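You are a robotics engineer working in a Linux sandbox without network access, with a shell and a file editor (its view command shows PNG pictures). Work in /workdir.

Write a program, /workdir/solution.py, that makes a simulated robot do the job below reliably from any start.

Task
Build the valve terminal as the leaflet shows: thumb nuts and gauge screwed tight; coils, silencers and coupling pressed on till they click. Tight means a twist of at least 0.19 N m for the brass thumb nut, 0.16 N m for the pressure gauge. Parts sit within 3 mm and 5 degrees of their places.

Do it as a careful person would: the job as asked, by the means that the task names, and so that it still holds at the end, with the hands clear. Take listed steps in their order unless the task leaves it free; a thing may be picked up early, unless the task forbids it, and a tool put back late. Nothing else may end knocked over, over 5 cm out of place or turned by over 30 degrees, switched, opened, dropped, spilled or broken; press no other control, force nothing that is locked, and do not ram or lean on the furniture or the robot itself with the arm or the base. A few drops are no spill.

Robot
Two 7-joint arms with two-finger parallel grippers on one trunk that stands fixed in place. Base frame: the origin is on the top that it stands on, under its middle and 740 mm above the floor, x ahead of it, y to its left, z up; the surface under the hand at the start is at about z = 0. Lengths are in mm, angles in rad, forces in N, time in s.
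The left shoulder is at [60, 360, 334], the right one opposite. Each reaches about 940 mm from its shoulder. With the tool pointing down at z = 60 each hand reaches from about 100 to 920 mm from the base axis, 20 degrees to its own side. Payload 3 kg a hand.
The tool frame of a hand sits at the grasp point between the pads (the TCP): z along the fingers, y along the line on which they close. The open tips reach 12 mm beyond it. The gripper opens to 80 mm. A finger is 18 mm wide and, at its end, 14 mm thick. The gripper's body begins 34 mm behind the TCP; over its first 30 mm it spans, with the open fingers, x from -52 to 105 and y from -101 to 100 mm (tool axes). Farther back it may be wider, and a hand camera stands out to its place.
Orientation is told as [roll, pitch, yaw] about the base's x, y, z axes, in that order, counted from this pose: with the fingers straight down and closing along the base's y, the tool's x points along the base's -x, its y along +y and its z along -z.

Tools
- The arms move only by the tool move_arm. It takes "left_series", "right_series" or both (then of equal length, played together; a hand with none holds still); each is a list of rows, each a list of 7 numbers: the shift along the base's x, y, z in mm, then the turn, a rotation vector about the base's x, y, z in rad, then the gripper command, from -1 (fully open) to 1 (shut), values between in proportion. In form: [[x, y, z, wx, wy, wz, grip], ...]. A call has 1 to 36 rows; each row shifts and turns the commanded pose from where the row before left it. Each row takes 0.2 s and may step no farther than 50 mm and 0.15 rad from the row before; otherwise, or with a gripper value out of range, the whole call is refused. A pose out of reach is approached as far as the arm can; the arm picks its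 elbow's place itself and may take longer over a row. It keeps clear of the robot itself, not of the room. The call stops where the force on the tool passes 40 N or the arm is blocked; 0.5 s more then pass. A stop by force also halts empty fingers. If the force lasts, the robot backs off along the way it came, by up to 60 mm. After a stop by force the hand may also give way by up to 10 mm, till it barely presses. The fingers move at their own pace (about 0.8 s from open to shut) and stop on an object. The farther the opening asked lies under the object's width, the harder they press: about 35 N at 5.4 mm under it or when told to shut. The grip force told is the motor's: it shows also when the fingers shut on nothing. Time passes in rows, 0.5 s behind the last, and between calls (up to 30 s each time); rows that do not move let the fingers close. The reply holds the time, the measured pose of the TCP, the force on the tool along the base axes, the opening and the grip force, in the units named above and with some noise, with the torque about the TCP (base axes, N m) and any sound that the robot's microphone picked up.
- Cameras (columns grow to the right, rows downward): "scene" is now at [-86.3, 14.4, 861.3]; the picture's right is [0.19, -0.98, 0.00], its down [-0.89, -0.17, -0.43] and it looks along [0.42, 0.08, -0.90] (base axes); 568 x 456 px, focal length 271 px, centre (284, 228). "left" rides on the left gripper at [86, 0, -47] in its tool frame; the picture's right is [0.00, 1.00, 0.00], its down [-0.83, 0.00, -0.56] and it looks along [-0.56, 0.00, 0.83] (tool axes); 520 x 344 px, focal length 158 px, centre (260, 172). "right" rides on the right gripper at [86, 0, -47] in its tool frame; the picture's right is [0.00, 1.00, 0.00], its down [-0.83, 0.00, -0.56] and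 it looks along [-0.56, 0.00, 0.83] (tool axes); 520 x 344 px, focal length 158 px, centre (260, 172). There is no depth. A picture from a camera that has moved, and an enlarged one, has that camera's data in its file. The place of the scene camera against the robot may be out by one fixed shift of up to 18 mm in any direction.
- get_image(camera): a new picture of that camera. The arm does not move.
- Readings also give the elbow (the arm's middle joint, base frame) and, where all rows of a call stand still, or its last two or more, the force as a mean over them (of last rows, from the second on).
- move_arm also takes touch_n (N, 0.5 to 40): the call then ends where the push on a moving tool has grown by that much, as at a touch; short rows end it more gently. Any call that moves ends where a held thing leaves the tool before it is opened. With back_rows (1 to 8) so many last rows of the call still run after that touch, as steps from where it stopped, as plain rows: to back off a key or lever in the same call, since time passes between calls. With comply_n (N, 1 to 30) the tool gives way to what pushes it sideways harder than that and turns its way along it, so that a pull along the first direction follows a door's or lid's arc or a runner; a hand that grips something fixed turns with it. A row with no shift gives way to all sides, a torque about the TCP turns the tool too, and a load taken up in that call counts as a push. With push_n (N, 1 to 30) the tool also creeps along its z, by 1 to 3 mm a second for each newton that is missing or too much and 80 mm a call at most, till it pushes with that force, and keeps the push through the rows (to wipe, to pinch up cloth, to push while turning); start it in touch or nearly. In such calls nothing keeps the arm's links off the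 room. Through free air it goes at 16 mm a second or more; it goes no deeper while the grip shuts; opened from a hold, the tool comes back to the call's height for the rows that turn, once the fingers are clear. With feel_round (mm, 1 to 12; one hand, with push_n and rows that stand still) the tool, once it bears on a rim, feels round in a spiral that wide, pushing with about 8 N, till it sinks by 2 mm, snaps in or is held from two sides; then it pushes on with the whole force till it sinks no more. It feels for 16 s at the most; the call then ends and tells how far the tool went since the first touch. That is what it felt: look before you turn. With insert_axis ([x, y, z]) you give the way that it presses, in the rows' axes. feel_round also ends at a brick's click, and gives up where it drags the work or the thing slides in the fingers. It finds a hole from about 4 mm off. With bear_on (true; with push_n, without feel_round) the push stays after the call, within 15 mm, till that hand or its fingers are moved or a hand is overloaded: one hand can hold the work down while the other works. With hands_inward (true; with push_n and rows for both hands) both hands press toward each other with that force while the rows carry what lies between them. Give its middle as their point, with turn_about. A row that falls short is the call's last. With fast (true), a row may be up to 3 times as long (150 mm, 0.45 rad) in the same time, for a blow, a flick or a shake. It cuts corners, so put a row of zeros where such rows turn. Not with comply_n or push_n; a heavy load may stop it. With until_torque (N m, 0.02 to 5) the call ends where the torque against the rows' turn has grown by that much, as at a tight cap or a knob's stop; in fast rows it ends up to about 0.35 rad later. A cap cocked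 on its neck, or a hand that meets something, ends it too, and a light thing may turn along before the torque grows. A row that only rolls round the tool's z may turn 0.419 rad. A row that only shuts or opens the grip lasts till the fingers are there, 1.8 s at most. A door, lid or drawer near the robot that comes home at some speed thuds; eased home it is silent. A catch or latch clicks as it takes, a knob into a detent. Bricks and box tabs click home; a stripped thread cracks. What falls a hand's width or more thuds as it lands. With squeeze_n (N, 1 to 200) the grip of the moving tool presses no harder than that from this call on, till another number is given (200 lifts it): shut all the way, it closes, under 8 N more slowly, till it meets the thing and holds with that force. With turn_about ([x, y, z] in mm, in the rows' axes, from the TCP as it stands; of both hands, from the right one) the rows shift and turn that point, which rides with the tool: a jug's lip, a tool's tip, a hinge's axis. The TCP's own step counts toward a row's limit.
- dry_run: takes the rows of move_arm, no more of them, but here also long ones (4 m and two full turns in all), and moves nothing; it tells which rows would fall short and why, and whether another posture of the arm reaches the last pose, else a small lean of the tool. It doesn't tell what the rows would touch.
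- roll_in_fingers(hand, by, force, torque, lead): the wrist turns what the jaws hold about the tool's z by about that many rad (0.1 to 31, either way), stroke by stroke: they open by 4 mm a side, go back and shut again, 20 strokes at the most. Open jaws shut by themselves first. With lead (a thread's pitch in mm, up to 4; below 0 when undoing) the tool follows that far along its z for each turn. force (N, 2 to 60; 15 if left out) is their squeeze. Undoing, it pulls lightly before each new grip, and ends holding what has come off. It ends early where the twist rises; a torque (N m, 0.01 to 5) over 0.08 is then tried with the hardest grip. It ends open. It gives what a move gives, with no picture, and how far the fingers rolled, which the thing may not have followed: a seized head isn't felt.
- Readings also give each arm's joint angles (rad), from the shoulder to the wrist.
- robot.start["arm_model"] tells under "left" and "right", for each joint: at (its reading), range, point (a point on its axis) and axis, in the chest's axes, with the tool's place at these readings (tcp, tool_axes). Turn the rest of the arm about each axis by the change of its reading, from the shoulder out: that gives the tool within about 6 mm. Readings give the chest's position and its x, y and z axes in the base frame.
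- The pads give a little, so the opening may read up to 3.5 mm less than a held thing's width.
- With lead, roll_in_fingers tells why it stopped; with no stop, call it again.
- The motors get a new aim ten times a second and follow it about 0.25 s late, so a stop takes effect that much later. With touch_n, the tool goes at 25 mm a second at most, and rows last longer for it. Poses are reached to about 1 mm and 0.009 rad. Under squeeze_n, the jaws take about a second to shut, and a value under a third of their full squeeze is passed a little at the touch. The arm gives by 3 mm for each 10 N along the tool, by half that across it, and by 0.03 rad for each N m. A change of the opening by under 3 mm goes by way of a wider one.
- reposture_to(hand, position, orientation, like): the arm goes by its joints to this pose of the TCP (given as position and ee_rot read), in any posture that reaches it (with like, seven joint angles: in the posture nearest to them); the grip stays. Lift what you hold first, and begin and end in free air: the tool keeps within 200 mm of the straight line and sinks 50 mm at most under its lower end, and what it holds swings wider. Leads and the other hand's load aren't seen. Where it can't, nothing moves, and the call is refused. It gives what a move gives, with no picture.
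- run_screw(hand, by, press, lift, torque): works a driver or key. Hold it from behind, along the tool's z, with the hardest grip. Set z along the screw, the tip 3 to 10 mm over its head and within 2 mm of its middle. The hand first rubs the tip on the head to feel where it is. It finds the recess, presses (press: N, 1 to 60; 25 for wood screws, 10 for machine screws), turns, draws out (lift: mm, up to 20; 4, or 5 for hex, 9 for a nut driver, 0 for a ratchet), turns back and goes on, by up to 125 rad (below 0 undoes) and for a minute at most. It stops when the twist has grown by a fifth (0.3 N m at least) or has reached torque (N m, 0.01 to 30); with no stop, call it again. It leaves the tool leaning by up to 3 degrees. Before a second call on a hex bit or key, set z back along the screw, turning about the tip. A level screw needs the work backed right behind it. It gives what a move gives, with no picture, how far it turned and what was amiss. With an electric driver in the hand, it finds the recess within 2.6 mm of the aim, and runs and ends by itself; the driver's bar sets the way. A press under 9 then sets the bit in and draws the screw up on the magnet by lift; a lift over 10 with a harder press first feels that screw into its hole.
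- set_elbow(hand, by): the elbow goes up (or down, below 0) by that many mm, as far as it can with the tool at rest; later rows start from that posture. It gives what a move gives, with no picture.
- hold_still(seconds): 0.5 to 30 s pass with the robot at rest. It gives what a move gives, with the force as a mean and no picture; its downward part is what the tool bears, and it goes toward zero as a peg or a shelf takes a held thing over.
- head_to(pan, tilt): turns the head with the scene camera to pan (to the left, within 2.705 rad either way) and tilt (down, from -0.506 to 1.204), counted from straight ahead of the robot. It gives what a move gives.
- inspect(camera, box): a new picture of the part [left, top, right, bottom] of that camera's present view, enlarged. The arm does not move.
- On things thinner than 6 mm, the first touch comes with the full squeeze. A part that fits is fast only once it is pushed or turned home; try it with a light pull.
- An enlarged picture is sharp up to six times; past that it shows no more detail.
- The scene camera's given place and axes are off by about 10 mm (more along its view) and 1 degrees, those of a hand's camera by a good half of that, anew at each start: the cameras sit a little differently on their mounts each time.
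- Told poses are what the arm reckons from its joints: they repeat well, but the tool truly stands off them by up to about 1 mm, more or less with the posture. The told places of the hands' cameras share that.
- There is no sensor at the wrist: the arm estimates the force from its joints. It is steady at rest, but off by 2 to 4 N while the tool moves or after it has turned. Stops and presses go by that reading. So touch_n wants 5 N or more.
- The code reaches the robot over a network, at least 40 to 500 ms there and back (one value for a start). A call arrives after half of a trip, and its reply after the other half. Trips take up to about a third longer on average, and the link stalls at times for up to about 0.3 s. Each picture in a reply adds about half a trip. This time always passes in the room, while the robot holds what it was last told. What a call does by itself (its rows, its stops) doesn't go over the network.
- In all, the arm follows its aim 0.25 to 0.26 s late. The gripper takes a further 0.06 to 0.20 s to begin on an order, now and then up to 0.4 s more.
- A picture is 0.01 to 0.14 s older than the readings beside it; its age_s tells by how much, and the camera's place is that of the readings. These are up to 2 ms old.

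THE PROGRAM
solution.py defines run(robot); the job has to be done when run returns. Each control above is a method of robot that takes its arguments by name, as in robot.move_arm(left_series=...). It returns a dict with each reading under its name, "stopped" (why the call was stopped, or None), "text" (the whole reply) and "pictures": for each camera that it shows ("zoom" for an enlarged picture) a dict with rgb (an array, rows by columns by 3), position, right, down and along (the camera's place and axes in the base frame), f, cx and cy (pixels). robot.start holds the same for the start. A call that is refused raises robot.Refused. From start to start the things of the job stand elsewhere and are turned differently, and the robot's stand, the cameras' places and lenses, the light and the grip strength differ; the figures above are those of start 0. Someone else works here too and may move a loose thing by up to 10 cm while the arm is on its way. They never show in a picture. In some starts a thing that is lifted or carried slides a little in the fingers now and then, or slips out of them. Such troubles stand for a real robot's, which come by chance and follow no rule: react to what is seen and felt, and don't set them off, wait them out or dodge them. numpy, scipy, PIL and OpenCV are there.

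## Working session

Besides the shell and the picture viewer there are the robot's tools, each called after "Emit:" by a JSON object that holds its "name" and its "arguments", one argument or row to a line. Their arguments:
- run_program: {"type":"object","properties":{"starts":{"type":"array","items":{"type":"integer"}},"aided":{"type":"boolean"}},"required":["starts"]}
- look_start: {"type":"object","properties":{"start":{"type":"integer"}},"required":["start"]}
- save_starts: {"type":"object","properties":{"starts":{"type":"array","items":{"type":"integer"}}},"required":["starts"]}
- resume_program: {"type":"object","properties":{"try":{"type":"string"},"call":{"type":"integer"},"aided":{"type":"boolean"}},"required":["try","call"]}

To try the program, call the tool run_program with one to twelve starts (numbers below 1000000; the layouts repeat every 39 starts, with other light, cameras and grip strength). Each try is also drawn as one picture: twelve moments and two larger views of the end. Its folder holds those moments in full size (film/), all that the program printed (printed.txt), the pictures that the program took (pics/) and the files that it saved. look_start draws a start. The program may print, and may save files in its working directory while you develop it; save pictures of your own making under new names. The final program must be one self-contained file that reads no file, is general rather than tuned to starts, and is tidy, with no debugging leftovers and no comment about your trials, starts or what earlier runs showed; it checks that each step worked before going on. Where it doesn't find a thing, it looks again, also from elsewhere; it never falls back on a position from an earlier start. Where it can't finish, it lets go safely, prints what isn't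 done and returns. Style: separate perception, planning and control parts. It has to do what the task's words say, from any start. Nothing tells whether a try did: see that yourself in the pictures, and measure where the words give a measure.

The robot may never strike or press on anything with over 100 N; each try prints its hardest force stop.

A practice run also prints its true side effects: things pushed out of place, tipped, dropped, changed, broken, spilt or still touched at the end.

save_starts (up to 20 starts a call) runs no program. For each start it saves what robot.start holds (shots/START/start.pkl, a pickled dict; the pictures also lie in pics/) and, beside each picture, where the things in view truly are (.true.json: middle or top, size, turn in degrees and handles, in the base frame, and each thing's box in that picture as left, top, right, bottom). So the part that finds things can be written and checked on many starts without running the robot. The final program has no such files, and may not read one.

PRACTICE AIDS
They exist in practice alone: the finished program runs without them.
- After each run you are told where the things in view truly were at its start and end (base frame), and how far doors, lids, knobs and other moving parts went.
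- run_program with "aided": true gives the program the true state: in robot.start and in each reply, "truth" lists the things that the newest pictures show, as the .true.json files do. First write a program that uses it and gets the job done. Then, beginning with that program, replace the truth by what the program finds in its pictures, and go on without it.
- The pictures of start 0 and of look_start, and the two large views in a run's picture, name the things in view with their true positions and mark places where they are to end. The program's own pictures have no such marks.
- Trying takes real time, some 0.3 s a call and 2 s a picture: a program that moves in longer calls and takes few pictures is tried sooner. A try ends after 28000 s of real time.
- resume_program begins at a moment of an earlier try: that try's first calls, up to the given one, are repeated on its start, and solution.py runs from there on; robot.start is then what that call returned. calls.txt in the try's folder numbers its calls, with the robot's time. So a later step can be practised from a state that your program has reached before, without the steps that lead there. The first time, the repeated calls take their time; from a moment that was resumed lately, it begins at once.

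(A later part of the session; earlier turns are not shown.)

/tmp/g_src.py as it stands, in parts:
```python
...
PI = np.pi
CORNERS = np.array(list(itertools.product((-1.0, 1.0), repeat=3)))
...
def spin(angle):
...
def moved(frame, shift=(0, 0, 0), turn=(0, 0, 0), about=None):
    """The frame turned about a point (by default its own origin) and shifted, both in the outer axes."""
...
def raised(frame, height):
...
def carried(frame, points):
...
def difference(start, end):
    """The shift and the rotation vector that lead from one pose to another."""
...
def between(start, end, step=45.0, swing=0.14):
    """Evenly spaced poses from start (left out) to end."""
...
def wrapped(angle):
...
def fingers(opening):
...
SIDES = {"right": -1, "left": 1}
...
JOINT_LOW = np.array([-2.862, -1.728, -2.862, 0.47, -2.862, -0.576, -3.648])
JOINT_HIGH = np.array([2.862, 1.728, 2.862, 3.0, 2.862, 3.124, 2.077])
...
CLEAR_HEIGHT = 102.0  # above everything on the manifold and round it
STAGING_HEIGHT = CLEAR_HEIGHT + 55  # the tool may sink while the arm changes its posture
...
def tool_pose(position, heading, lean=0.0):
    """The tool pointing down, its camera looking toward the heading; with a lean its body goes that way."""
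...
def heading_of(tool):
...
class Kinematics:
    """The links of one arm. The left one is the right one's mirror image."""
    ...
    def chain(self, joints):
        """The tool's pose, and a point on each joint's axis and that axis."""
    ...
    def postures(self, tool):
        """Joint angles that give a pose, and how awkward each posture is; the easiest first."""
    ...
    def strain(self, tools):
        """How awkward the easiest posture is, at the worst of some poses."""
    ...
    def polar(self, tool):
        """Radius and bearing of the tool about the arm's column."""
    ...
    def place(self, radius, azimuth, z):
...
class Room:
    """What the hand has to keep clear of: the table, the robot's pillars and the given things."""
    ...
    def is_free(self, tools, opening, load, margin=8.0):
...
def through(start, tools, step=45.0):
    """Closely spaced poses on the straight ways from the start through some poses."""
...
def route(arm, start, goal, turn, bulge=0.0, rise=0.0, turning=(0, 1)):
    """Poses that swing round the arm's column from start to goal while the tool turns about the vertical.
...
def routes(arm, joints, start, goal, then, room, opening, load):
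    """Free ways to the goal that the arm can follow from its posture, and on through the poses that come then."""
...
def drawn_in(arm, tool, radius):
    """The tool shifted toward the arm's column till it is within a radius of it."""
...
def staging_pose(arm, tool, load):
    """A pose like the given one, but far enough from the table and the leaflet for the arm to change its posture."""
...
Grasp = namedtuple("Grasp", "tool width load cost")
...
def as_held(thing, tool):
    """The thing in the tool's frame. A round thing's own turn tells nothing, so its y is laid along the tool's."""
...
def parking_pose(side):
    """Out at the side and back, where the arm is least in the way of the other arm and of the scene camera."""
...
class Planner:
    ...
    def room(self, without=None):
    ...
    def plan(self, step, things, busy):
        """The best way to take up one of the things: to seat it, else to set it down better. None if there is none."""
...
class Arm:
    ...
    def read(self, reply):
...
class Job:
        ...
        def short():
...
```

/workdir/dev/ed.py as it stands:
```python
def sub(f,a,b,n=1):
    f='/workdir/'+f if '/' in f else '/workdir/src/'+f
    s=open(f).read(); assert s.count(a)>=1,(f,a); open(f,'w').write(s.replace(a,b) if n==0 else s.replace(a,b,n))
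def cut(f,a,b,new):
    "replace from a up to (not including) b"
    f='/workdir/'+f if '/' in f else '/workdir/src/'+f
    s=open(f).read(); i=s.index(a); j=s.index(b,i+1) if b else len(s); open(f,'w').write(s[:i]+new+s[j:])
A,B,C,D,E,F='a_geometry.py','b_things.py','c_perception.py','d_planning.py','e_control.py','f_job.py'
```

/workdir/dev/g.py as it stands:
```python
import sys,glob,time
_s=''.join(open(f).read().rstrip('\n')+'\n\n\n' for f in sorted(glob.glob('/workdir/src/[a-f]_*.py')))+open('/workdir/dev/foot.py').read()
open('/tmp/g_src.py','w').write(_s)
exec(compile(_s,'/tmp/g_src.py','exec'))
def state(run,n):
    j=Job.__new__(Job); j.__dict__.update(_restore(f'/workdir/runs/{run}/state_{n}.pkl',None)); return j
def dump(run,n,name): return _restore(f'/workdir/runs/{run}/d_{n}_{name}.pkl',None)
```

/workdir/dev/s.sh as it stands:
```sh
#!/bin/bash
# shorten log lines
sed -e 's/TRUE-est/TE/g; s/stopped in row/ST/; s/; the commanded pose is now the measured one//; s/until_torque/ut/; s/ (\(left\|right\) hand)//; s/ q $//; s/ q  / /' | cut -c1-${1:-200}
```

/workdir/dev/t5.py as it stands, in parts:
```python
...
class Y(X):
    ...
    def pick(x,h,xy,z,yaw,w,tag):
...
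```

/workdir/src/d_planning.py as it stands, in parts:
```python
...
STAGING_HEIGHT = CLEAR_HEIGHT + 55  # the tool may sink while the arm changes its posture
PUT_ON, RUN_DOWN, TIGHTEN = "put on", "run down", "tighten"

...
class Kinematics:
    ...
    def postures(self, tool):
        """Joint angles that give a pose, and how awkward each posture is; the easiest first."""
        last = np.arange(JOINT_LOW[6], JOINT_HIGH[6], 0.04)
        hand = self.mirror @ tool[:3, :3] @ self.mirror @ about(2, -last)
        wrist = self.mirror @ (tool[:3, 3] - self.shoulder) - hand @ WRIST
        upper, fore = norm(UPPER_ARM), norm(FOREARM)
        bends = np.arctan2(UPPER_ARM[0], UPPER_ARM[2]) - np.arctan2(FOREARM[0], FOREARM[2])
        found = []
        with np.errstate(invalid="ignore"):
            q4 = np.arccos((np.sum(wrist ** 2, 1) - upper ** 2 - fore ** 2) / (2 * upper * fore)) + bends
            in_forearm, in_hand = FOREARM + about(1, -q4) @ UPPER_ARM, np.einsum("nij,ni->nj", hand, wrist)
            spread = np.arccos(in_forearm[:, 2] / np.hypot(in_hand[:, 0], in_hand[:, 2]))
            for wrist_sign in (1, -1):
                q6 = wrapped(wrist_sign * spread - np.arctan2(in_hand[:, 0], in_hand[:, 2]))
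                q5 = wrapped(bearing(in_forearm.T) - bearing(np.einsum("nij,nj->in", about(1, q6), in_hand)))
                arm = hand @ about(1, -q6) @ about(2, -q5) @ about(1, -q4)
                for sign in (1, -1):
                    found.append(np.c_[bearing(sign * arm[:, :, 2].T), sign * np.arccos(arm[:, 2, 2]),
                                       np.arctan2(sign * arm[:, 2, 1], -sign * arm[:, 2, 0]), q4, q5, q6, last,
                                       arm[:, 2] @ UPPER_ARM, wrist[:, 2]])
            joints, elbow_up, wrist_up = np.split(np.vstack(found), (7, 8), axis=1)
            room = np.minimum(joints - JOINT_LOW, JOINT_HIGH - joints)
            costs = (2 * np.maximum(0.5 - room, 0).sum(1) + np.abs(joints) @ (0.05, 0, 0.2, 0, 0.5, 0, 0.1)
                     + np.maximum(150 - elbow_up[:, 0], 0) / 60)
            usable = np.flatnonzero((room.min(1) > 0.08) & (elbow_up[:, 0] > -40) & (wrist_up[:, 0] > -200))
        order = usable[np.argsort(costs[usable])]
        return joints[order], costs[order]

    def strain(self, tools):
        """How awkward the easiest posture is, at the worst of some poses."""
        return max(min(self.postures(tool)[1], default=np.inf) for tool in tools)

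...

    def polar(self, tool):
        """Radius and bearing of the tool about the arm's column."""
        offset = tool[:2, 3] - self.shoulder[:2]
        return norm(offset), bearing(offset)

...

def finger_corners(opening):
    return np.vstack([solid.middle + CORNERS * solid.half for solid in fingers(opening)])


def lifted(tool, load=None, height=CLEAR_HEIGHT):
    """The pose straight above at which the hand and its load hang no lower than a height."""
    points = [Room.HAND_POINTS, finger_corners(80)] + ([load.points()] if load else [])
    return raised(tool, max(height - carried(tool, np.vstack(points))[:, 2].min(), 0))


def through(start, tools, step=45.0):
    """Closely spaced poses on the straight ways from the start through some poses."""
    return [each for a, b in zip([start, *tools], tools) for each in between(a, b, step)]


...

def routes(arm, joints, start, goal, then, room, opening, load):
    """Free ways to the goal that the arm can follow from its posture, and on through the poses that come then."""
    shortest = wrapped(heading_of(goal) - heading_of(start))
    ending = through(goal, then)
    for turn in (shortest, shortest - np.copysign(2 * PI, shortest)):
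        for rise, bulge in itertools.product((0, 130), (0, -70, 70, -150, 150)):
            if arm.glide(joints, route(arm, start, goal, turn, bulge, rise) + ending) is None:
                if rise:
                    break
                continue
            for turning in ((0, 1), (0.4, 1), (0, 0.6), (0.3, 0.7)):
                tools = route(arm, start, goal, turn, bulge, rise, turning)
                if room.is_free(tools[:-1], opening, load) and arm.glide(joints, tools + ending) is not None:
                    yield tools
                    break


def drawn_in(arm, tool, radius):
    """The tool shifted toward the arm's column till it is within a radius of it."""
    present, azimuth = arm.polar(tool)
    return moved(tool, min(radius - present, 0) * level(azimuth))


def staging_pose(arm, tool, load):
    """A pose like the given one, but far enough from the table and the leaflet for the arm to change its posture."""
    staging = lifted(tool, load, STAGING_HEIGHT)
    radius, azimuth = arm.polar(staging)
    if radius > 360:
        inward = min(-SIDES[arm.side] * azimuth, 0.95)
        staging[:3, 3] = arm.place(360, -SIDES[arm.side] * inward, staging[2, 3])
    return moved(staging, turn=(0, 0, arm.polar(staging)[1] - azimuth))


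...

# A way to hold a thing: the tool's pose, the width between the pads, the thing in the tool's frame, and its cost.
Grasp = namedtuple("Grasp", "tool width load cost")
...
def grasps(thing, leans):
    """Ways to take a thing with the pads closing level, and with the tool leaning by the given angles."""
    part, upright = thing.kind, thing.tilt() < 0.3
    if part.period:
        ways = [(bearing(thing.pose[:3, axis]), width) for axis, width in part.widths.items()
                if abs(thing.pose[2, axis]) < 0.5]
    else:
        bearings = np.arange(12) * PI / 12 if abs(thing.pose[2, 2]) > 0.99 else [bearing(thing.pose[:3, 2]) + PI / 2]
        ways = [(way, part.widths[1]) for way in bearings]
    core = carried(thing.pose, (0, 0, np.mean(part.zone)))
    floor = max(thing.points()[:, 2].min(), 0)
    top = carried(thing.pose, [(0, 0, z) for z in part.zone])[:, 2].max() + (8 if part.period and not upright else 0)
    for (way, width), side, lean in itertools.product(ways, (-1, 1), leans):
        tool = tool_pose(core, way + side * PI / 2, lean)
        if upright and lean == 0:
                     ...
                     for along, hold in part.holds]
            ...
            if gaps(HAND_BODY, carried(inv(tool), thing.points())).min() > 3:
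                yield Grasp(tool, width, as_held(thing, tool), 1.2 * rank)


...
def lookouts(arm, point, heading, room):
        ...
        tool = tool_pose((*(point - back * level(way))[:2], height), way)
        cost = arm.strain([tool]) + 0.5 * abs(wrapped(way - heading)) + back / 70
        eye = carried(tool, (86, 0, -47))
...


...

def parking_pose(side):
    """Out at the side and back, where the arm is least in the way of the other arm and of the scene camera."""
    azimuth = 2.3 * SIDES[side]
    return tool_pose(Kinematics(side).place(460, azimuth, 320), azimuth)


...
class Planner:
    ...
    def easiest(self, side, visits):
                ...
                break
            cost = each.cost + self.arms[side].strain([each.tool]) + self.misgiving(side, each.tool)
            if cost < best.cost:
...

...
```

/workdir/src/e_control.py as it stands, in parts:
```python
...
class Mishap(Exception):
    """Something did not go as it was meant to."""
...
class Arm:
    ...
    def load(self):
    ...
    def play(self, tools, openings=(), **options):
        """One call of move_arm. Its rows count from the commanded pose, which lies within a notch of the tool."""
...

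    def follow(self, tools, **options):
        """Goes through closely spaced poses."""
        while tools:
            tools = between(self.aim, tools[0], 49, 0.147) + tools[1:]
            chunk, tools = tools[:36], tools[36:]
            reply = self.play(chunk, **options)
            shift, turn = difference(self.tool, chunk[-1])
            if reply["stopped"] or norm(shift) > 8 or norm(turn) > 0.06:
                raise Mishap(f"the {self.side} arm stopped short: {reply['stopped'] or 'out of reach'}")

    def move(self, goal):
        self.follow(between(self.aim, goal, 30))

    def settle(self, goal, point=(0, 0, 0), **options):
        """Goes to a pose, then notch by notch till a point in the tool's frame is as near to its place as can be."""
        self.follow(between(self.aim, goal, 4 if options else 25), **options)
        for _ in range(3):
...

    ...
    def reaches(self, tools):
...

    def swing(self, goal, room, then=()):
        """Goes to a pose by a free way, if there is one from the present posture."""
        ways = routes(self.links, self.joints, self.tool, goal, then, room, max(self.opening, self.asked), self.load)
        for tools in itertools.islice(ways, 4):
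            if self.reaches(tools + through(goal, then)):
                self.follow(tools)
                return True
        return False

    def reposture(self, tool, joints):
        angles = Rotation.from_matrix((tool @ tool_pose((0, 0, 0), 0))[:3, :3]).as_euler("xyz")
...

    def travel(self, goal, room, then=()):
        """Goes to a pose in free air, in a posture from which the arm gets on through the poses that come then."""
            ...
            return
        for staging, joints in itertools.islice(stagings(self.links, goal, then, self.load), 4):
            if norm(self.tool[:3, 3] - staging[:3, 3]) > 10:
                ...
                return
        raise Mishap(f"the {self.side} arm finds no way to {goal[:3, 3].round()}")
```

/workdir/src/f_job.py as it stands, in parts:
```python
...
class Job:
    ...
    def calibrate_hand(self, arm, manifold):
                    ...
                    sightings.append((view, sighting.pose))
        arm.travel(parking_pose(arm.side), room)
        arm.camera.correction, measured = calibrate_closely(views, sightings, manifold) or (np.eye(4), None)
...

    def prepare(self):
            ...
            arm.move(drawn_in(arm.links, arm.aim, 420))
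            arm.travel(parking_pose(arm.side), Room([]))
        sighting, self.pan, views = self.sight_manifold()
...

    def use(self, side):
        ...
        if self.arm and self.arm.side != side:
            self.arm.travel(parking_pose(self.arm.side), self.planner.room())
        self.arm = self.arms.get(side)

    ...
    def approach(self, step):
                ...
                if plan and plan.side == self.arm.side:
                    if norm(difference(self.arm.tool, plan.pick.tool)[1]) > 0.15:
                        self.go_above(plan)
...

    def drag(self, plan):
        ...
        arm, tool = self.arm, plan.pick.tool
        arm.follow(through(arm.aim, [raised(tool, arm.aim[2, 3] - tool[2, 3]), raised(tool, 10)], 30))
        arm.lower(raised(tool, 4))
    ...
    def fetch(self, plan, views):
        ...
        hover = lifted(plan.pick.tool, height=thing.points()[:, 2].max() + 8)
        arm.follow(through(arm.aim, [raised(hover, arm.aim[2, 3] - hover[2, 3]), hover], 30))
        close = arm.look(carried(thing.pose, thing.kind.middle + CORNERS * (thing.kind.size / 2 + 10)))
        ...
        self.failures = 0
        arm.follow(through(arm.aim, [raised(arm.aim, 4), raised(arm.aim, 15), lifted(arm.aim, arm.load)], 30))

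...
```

```bash
cd /workdir/dev && cat > t15.py <<'EOF'
exec(open('g.py').read())
K=Kinematics('right')
for lean in (0,-0.3):
  print('lean',lean,'   r:',list(range(160,400,20)))
  for z in (15,40,60,83,100,115,140,170,200):
    row=[]
    for r in range(160,400,20):
        J,C=K.postures(tool_pose(K.place(r,0,z),0,lean)); 
        J2,_=K.postures(tool_pose(K.place(r,0,z),np.pi,-lean)); J=np.vstack([J,J2]); a=np.abs(J[:,4])
        f=J[a>2.0]
        row.append(('1' if (a<0.6).any() else '.')+('m' if ((a>.6)&(a<2)).any() else '.')+('%5.2f'%f[:,5].max() if len(f) else '  .  '))
    print('%3d'%z,' '.join(row))
EOF
python t15.py
```

```text
lean 0    r: [160, 180, 200, 220, 240, 260, 280, 300, 320, 340, 360, 380]
 15 .. 0.09 .. 0.12 .. 0.16 .m 0.14 .m-0.00 .m-0.11 .m 1.47 .m-0.24 1m-0.28 1m-0.32 1m-0.36 1m-0.40
 40 ..-0.03 ..-0.04 ..-0.05 .m-0.11 .m-0.19 .m-0.22 .m-0.26 .m-0.29 1m-0.33 1m-0.37 1m-0.40 1m-0.44
 60 ..  .   ..-0.14 ..-0.18 .m-0.21 .m-0.24 .m-0.28 .m-0.31 .m-0.34 1m-0.38 1m-0.41 1m-0.45 1m-0.48
 83 ..  .   ..-0.24 ..-0.26 .m-0.29 ..-0.31 ..-0.34 ..-0.37 .m-0.40 .m-0.43 1m-0.46 1m-0.50 1m  .  
100 ..  .   ..-0.30 ..-0.32 ..-0.35 ..-0.37 ..-0.39 ..-0.42 .m-0.44 .m-0.47 1m  .   1m  .   1m  .  
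115 ..  .   ..-0.36 ..-0.38 ..-0.40 ..-0.42 ..-0.44 ..-0.46 .m-0.48 .m  .   1m  .   1m  .   1m  .  
140 ..  .   ..-0.46 ..-0.47 ..-0.49 ..  .   ..  .   ..  .   .m  .   .m  .   1m  .   1m  .   1m  .  
170 ..  .   ..  .   ..  .   ..  .   ..  .   ..  .   ..  .   .m  .   .m  .   1m  .   1m  .   1m  .  
200 ..  .   ..  .   ..  .   ..  .   ..  .   ..  .   ..  .   .m  .   1m  .   1m  .   1m  .   1m  .  
lean -0.3    r: [160, 180, 200, 220, 240, 260, 280, 300, 320, 340, 360, 380]
 15 ..  .   ..  .   ..  .   ..  .   .. 0.44 .. 0.58 .. 0.79 .. 1.06 .. 1.24 .. 1.22 .. 1.23 1. 1.22
 40 ..  .   ..  .   ..  .   ..  .   .. 0.27 .. 0.37 .. 0.55 .. 0.81 .. 1.18 .. 1.29 1m 1.28 1m 1.27
 60 ..  .   ..  .   ..  .   ..  .   .. 0.16 .. 0.24 .. 0.37 .. 0.58 .. 0.97 .. 1.31 .m 1.29 1m 1.31
 83 ..  .   ..  .   ..  .   ..  .   .. 0.05 .. 0.09 .. 0.17 .. 0.34 .m 0.23 .m 1.24 .m 1.35 1m 1.36
100 ..  .   ..  .   ..  .   ..  .   ..-0.03 ..-0.00 .. 0.04 .m 0.08 .m 0.02 .m-0.05 .m 1.37 1m 1.39
115 ..  .   ..  .   ..  .   ..  .   ..-0.10 ..-0.09 ..-0.07 .m-0.08 .m-0.13 .m-0.17 .m-0.20 .m-0.23
140 ..  .   ..  .   ..  .   ..  .   ..-0.21 ..-0.21 ..-0.22 .m-0.23 .m-0.24 .m-0.26 .m-0.27 .m-0.30
170 ..  .   ..  .   ..  .   ..  .   ..-0.33 ..-0.33 ..-0.33 ..-0.33 ..-0.34 ..-0.35 .m-0.36 .m-0.38
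200 ..  .   ..  .   ..  .   ..-0.47 ..-0.45 ..-0.44 ..-0.43 ..-0.43 ..-0.43 ..-0.44 .m-0.45 .m-0.46
```

```bash
cd /workdir; grep -E "^  #13[0-3] " runs/018_start14/out.txt | dev/s.sh 200; for s in 3 6; do grep -B3 "passed its limit" runs/018_start$s/out.txt | dev/s.sh 220; done;  sed -n '/^  #170 /,$p' runs/018_start14/out.txt | grep -v -E "touch_n|inspect|dry ok" | sed 's/ F \[[^]]*\] T [-0-9.]*//' | dev/s.sh 330 | head -24
```

```text
  #130 t203  {right: 1} [489.2, 31.6, 19.3] [0.002, -0.002, 0.785] F [0.3, 0.9, 0.7] T 0.0 o 55.2
  #131 t205  {right: 6, push_n: 6} [488.3, 31.4, 13.3] [-0.002, 0.0, 0.785] F [-0.1, 0.2, 5.3] T 0.06 o 55.2
  #132 t206  {right: 1} [488.1, 31.9, 13.3] [-0.002, 0.0, 0.785] F [0.4, 1.2, 1.8] T 0.05 o 72.2 ST 1: the force on the tool passed its limit at 40 N (the readings are from after the stop)
  #133 t207  {right: 4} [488.2, 31.3, 114.1] [0.0, -0.002, 0.785] F [0.0, 1.4, 2.2] T 0.08 o 72.0
  #395 inspect right [192, 194, 334, 288]
fit_load: nut(-0.3,0.0,15.9 y180.0 t179.9 m1.00) -> nut(-0.4,0.0,15.9 y180.0 t179.9 m0.95) TE [-0.3  0.1  0.3] y-155.0 t0 
  #396 t642  {right: 1} [339.4, -207.1, 101.5] [0.002, -0.004, 0.003] F [-1.9, 0.8, 0.2] T 0.11 o 23.8
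  #397 t644  {right: 9, push_n: 8, comply_n: 3} [338.7, -207.9, 88.8] [0.002, -0.004, 0.002] F [-2.2, 0.3, 0.8] T 0.07 o 23.8 q [-0.5, -0.1, 1.1, 3.0, 0.4, 0.2, 0.3] ST 8: the force on the tool passed its limit at 40 N (
  #75 t125  {left: 1} [353.8, -133.5, 54.8] [0.0, 0.0, -1.574] F [-0.1, 1.0, 2.3] T 0.03 o 55.8
  #76 t128  {left: 12, push_n: 8, comply_n: 3} [354.7, -133.5, 40.4] [-0.003, -0.002, -1.568] F [-1.1, -0.5, 6.4] T 0.09 o 55.8 q [0.9, 0.6, 0.1, 2.1, -0.2, 0.5, -0.4]
  #77 t130  {left: 6, push_n: 8, comply_n: 3} [354.7, -133.5, 40.3] [0.0, -0.002, -1.567] F [-1.8, 0.4, 8.4] T 0.14 o 55.8
  #78 t131  {left: 1} [354.6, -133.3, 40.5] [0.0, 0.0, -1.567] F [1.0, 0.4, 1.3] T 0.13 o 63.6 ST 1: the force on the tool passed its limit at 40 N (the readings are from after the stop)
  #170 t293  {right: 32} [360.5, -402.2, 149.3] [0.006, -0.004, 2.095] o 80.0 q [0.2, -0.4, -0.5, 3.0, -0.4, 0.5, -2.0]
take_stock: plate(348.0,-392.9,28.0 y-177.5 t0.0 m0.92) nut(157.8,-455.0,0.0 y175.3 t0.0 m0.99) nut(207.4,-448.1,0.0 y171.2 t0.0 m0.99) coil(209.1,-245.5,0.0 y122.7 t0.0 m0.87) coil(455.3,-426.4,0.0 y58.5 t0.0 m0.87) coil(370.0,-209.3,0.0 y111.8 t0.0 m0.86) valve(450.4,-194.9,0.0 y-133.1 t0.0 m0.73) gauge(185.7,-551.6,0.0 y109.1
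plan: seal plate of 1: right cost 21.1 plate(348.0,-392.9,28.0 y-177.5 t0.0 m0.92) [348.1,-394.6,44.2 h-87 l-34] w56 o74 c8.8 cpu1.0
  #176 t308  {right: 31} [348.3, -394.9, 117.7] [0.003, 0.6, -1.53] o 73.9 q [-0.1, -0.1, -0.2, 2.9, 0.8, 0.8, 0.5]
take_stock: plate(348.9,-392.9,28.0 y-179.7 t0.0 m0.91) cpu2.3
plan: seal plate of 1: right cost 18.7 plate(348.9,-392.9,28.0 y-179.7 t0.0 m0.91) [348.9,-391.2,44.2 h90 l-34] w56 o74 c6.1 cpu1.1
  #179 t317  {right: 23} [348.3, -390.9, 118.3] [0.005, 0.595, 1.581] o 73.9 q [0.1, -0.2, 0.0, 2.9, -1.0, 0.7, -0.6]
  #180 t318  {right: 4} [348.8, -391.8, 54.6] [0.005, 0.597, 1.576] o 73.9
fit[fetch]: plate(348.9,-392.9,28.0 y-179.7 t0.0 m0.91) -> plate(348.6,-395.6,27.9 y-179.8 t0.0 m0.92)  TE [0.4 2.6 0.1] y90.0 t0
fit[fetch]: plate(348.6,-395.6,27.9 y-179.8 t0.0 m0.92) -> plate(348.7,-395.5,27.9 y-179.8 t0.0 m0.62)  TE [0.3 2.5 0.1] y90.0 t0
  #182 t320  {right: 1} [348.6, -393.9, 54.8] [0.004, 0.597, 1.578] o 73.9
  #184 t322  {right: 1} [348.5, -394.0, 44.1] [0.001, 0.597, 1.574] o 55.0
  #185 t324  {right: 4} [347.9, -393.4, 118.2] [0.002, 0.593, 1.574] o 55.0
  #187 t326  {right: 12} [459.1, -248.0, 118.6] [0.0, 0.588, 0.677] o 0.0 q [0.2, 0.3, 0.1, 2.3, -0.2, 1.2, -0.2] ST 9: the held thing left the tool
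trying again: the right arm stopped short: ST 9: the held thing left the tool
  #188 t328  {right: 1} [458.8, -249.6, 118.5] [-0.002, 0.588, 0.684] o 8.0
  #189 t328  {right: 1} [458.8, -249.6, 118.5] [-0.002, 0.588, 0.684] o 8.0
  #191 t330  {right: 6} [441.7, -259.5, 150.5] [-0.007, 0.0, 0.527] o 79.8
take_stock: plate(278.3,-36.4,10.0 y178.3 t0.0 m0.92) plate(458.3,-238.4,10.0 y-159.3 t0.0 m0.77) coil(456.1,-427.1,0.0 y133.6 t0.0 m0.87) coil(371.8,-212.6,0.0 y80.3 t0.0 m0.84) valve(449.8,-198.6,0.0 y-132.2 t0.0 m0.91) silencer(453.9,-287.0,9.0 y-126.2 t90.0 m0.88) silencer(451.0,-225.7,9.0 y71.4 t90.0 m0.49) thing(474.9,-203
plan: seal plate of 3: left cost 7.4 plate(278.3,-36.4,10.0 y178.3 t0.0 m0.92) [278.3,-37.3,25.3 h-92 l-17] w56 o74 c0.0 cpu1.4
  #197 t343  {right: 30} [-245.5, -704.4, 320.1] [0.002, 0.004, -2.292] o 79.8 q [-1.3, -0.4, -0.9, 2.4, -0.4, 1.1, 0.3]
  #199 t353  {left: 36} [390.7, 301.3, 171.3] [-0.002, 0.22, -0.567] o 73.9 q [-0.7, -0.4, 1.0, 2.8, 0.4, 0.9, -0.6]
  #200 t356  {left: 13} [278.3, -37.3, 117.5] [-0.004, 0.3, -1.607] o 73.9 q [-1.1, -0.4, 2.2, 2.4, 0.2, 0.8, -0.7]
take_stock: plate(273.2,-42.2,0.0 y-179.3 t0.0 m0.75) cpu0.9
```

```bash
cd /workdir/dev && cat lay.py | head -30; cat > p12.py <<'EOF'
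from ed import *
cut(D,'    def strain(self, tools):','    def polar(','''    def strain(self, tool):
        """How awkward the easiest posture is at a pose, and how near it comes to the other arm."""
        crowding = max(340 - norm(tool[:2, 3] - self.shoulder[:2] * (1, -1)), 0) / 20
        return min(self.postures(tool)[1], default=np.inf) + crowding

    def solve(self, joints, goal):
        """The posture that gives a pose with the least motion of the joints. None if the arm falls short."""
        low, high = JOINT_LOW + 0.02, JOINT_HIGH - 0.02
        for _ in range(8):
            tool, points, axes = self.chain(joints)
            shift, turn = difference(tool, goal)
            miss = np.r_[shift / 300, turn]
            if norm(miss) < 0.005:
                return joints
            slopes, free = np.vstack([np.cross(axes, tool[:3, 3] - points).T / 300, axes.T]), np.ones(7, bool)
            for _ in range(2):
                step = (slopes * free).T @ np.linalg.solve(slopes * free @ slopes.T + 1e-3 * np.eye(6), miss)
                free &= ((joints > low) | (step > 0)) & ((joints < high) | (step < 0))
            joints = np.clip(joints + step / max(1, np.abs(step).max() / 0.15), low, high)
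        return None

    def trace(self, joints, tools, load, then=()):
        """The poses as the arm can follow them, and go straight on through those that come then. None if it can't.

        Near its column the elbow and the wrist come to their stops. The tool is leaned as far as it takes to spare
        them, without hanging lower for it, except at the poses that come then.
        """
        stages, lean, traced = [(tool, 0.6) for tool in tools], 0.0, []
        for start, end in zip([tools[-1], *then], then):
            stages += [(tool, 0.6) for tool in between(start, end)[:-1]] + [(end, 0)]
        for tool, give in stages:
            axis, spare = self.chain(joints)[2][5], 0.09 if give else 0.04
            for lean in np.arange(max(lean - 0.12, 0), give, 0.06) if give else (0,):
                goal = lifted(moved(tool, turn=lean * axis), load, lowest(tool, load)) if lean else tool
                found = self.solve(joints, goal)
                if found is not None and min(JOINT_HIGH[3] - found[3], found[5] - JOINT_LOW[5]) > spare:
                    break
            else:
                return None
            joints = found
            traced.append(goal)
        return traced

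    def sweep(self, start, end):
        """The poses of the tool while the joints go evenly from one posture to another."""
        return [self.chain(joints)[0] for joints in np.linspace(start, end, 16)]

''')
sub(D,"+ np.maximum(150 - elbow_up[:, 0], 0) / 60)","+ np.maximum(150 - elbow_up[:, 0], 0) / 60 + 3 * np.maximum(1.2 - joints[:, 3], 0))")
sub(D,"arm.strain([tool])","arm.strain(tool)")
sub(D,".strain([each.tool])",".strain(each.tool)")
cut(D,'def lifted(','def through(','''def lowest(tool, load):
    return carried(tool, np.vstack([Room.HAND_POINTS, OPEN_FINGERS] + ([load.points()] if load else [])))[:, 2].min()


def lifted(tool, load=None, height=CLEAR_HEIGHT):
    """The pose straight above at which the hand and its load hang no lower than a height."""
    return raised(tool, max(height - lowest(tool, load), 0))


''')
cut(D,'def finger_corners(','def lowest(','')
open('/workdir/src/'+B,'a').write('''

def finger_corners(opening):
    return np.vstack([solid.middle + CORNERS * solid.half for solid in fingers(opening)])


OPEN_FINGERS = finger_corners(80)
''')
sub(B,"\n\n\n\ndef finger_corners","\n\n\ndef finger_corners")
cut(D,'def routes(','def drawn_in(','''def routes(arm, joints, start, goal, then, room, opening, load):
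    """Free ways to the goal that the arm can follow from its posture, each with the way on through what comes then."""
    shortest = wrapped(heading_of(goal) - heading_of(start))
    for turn in (shortest, shortest - np.copysign(2 * PI, shortest)):
        failures = 0
        for rise, bulge, turning in itertools.product((0, 130), (0, -70, 70, -150, 150), TURNINGS):
            tools = route(arm, start, goal, turn, bulge, rise, turning)
            if room.is_free(tools[:-1], opening, load):
                traced = arm.trace(joints, tools, load, then)
                if traced and room.is_free([b for a, b in zip(tools[:-1], traced) if a is not b], opening, load, 4):
                    yield traced[:len(tools)], traced[len(tools):]
                if (failures := failures + 1) == 6:
                    break


''')
sub(D,'PUT_ON, RUN','TURNINGS = ((0, 1), (0.4, 1), (0, 0.6))  # the shares of a way during which the tool may turn\nPUT_ON, RUN')
cut(D,'def staging_pose(','# A way to hold a thing','''def staging_pose(arm, like, azimuth, load, swung):
    """A pose high over the table in which the arm can change its posture, with the wrist as usual or swung round."""
    heading = heading_of(like) + azimuth - arm.polar(like)[1]
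    tool = tool_pose(arm.place(300 if swung else 350, azimuth, 0), azimuth, -0.36 * swung)
    return lifted(tool @ spin(azimuth - heading), load, STAGING_HEIGHT)


def stagings(arm, goal, load):
    """Poses near the goal in which the arm can change its posture, each with one that it can take there.

    Within some 320 mm of its column the arm can point the tool down only with the wrist swung round.
    """
    outward, wrists = SIDES[arm.side], (0, 2.5, -2.5) if arm.polar(goal)[0] > 320 else (2.5, -2.5, 0)
    for aside, turn, wrist in itertools.product((0, 0.6, -0.6), (0, 2.1, -2.1), wrists):
        azimuth = outward * np.clip(outward * arm.polar(goal)[1] + aside, -0.95, 2)
        staging = staging_pose(arm, moved(goal, turn=(0, 0, turn)), azimuth, load, bool(wrist))
        postures = arm.postures(staging)[0]
        for joints in postures[np.abs(postures[:, 4] - wrist) < 0.5][:1]:
            yield staging, joints


''')
cut(E,'    def follow(self','    def settle(','''    def follow(self, tools, **options):
        """Goes through closely spaced poses."""
        while tools:
            tools = [each for a, b in zip([self.aim, *tools], tools) for each in between(a, b, 49, 0.147)]
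            chunk, tools = tools[:36], tools[36:]
            reply = self.play(chunk, **options)
            shift, turn = difference(self.tool, chunk[-1])
            if reply["stopped"] or norm(shift) > 8 or norm(turn) > 0.06:
                raise Mishap(f"the {self.side} arm stopped short: {reply['stopped'] or 'out of reach'}")

    def move(self, *goals):
        """Goes straight through poses in free air, leaning the tool where the arm needs that."""
        tools = through(self.aim, goals, 30)
        self.follow(self.links.trace(self.joints, tools, self.load) or tools)

''')
cut(E,'    def swing(self','    def reposture(','''    def swing(self, goal, room, then=()):
        """Goes to a pose by a free way, if there is one from the present posture."""
        ways = routes(self.links, self.joints, self.tool, goal, then, room, max(self.opening, self.asked), self.load)
        for tools, onward in itertools.islice(ways, 4):
            if self.reaches(tools + onward):
                self.follow(tools)
                return True
        return False

''')
cut(E,'        for staging, joints in itertools.islice(stagings','        raise Mishap(f"the {self.side} arm finds no','''        links, opening, load = self.links, max(self.opening, self.asked), self.load
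        useful = (each for each in stagings(links, goal, load)
                  if any(routes(links, each[1], each[0], goal, then, room, opening, load)))
        for staging, joints in itertools.islice(useful, 5):
            self.swing(staging_pose(links, self.tool, links.polar(staging)[1], load, abs(self.joints[4]) > 1.7), room)
            sweep = links.sweep(self.joints, joints)
            if (min(lowest(tool, load) for tool in sweep) > CLEAR_HEIGHT - 5 and room.is_free(sweep, opening, load)
                    and self.reposture(staging, joints) and self.swing(goal, room, then)):
                return
''')
open('/workdir/src/'+E,'a').write('''    def park(self, room):
        """Goes aside, with the shoulder turned so that it leaves the other arm the most room."""
        goal = parking_pose(self.side)
        self.travel(goal, room)
        self.reposture(goal, np.array([-2.6, -0.3, 0.3, 2.4, 0.1, 1.1, 0]))
''')
s=open('/workdir/src/'+E).read().replace('\n\n\n    def park','\n\n    def park').replace(')}")\n    def park',')}")\n\n    def park'); open('/workdir/src/'+E,'w').write(s)
sub(F,"arm.travel(parking_pose(arm.side), room)","arm.park(room)")
sub(F,"arm.travel(parking_pose(arm.side), Room([]))","arm.park(Room([]))")
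sub(F,"self.arm.travel(parking_pose(self.arm.side), self.planner.room())","self.arm.park(self.planner.room())")
sub(F,"arm.follow(through(arm.aim, [raised(tool, arm.aim[2, 3] - tool[2, 3]), raised(tool, 10)], 30))","arm.move(lifted(tool), raised(tool, 10))")
sub(F,"arm.follow(through(arm.aim, [raised(hover, arm.aim[2, 3] - hover[2, 3]), hover], 30))","arm.move(lifted(hover), hover)")
sub(F,"arm.follow(through(arm.aim, [raised(arm.aim, 4), raised(arm.aim, 15), lifted(arm.aim, arm.load)], 30))","arm.move(raised(arm.aim, 4), raised(arm.aim, 15), lifted(arm.aim, arm.load))")
sub(F,"if norm(difference(self.arm.tool, plan.pick.tool)[1]) > 0.15:","if norm(difference(self.aim, plan.pick.tool)[1]) > 0.15:")
sub(D,"yield Grasp(tool, width, as_held(thing, tool), 1.2 * rank)","yield Grasp(tool, width, as_held(thing, tool), 1.2 * rank + 30 * abs(lean) / np.ptp(part.zone))")
EOF
python p12.py; tail -22 ../src/e_control.py
```

```text
import json,glob,numpy as np
B={0:(355,100),18:(355,100),1:(355,0),2:(355,0),7:(355,0),3:(355,-100),8:(355,-100),13:(355,-100),4:(305,-100),5:(305,0),6:(355,-200),12:(355,-200),9:(355,50),10:(355,-300),11:(355,-150),14:(355,-400),19:(355,-400),15:(255,-150),16:(305,-50),17:(355,-50)}
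def truth(s):
    T={}
    for f in glob.glob(f'/workdir/shots/{s}/pics/*.true.json'):
        for t in json.load(open(f))['things']:
            if 'centre' in t: T[(t['name'],*t['centre'])]=t
    return list(T.values())

    def travel(self, goal, room, then=()):
        """Goes to a pose in free air, in a posture from which the arm gets on through the poses that come then."""
        self.rise()
        if self.swing(goal, room, then):
            return
        links, opening, load = self.links, max(self.opening, self.asked), self.load
        useful = (each for each in stagings(links, goal, load)
                  if any(routes(links, each[1], each[0], goal, then, room, opening, load)))
        for staging, joints in itertools.islice(useful, 5):
            self.swing(staging_pose(links, self.tool, links.polar(staging)[1], load, abs(self.joints[4]) > 1.7), room)
            sweep = links.sweep(self.joints, joints)
            if (min(lowest(tool, load) for tool in sweep) > CLEAR_HEIGHT - 5 and room.is_free(sweep, opening, load)
                    and self.reposture(staging, joints) and self.swing(goal, room, then)):
                return
        raise Mishap(f"the {self.side} arm finds no way to {goal[:3, 3].round()}")

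    def park(self, room):
        """Goes aside, with the shoulder turned so that it leaves the other arm the most room."""
        goal = parking_pose(self.side)
        self.travel(goal, room)
        self.reposture(goal, np.array([-2.6, -0.3, 0.3, 2.4, 0.1, 1.1, 0]))
```

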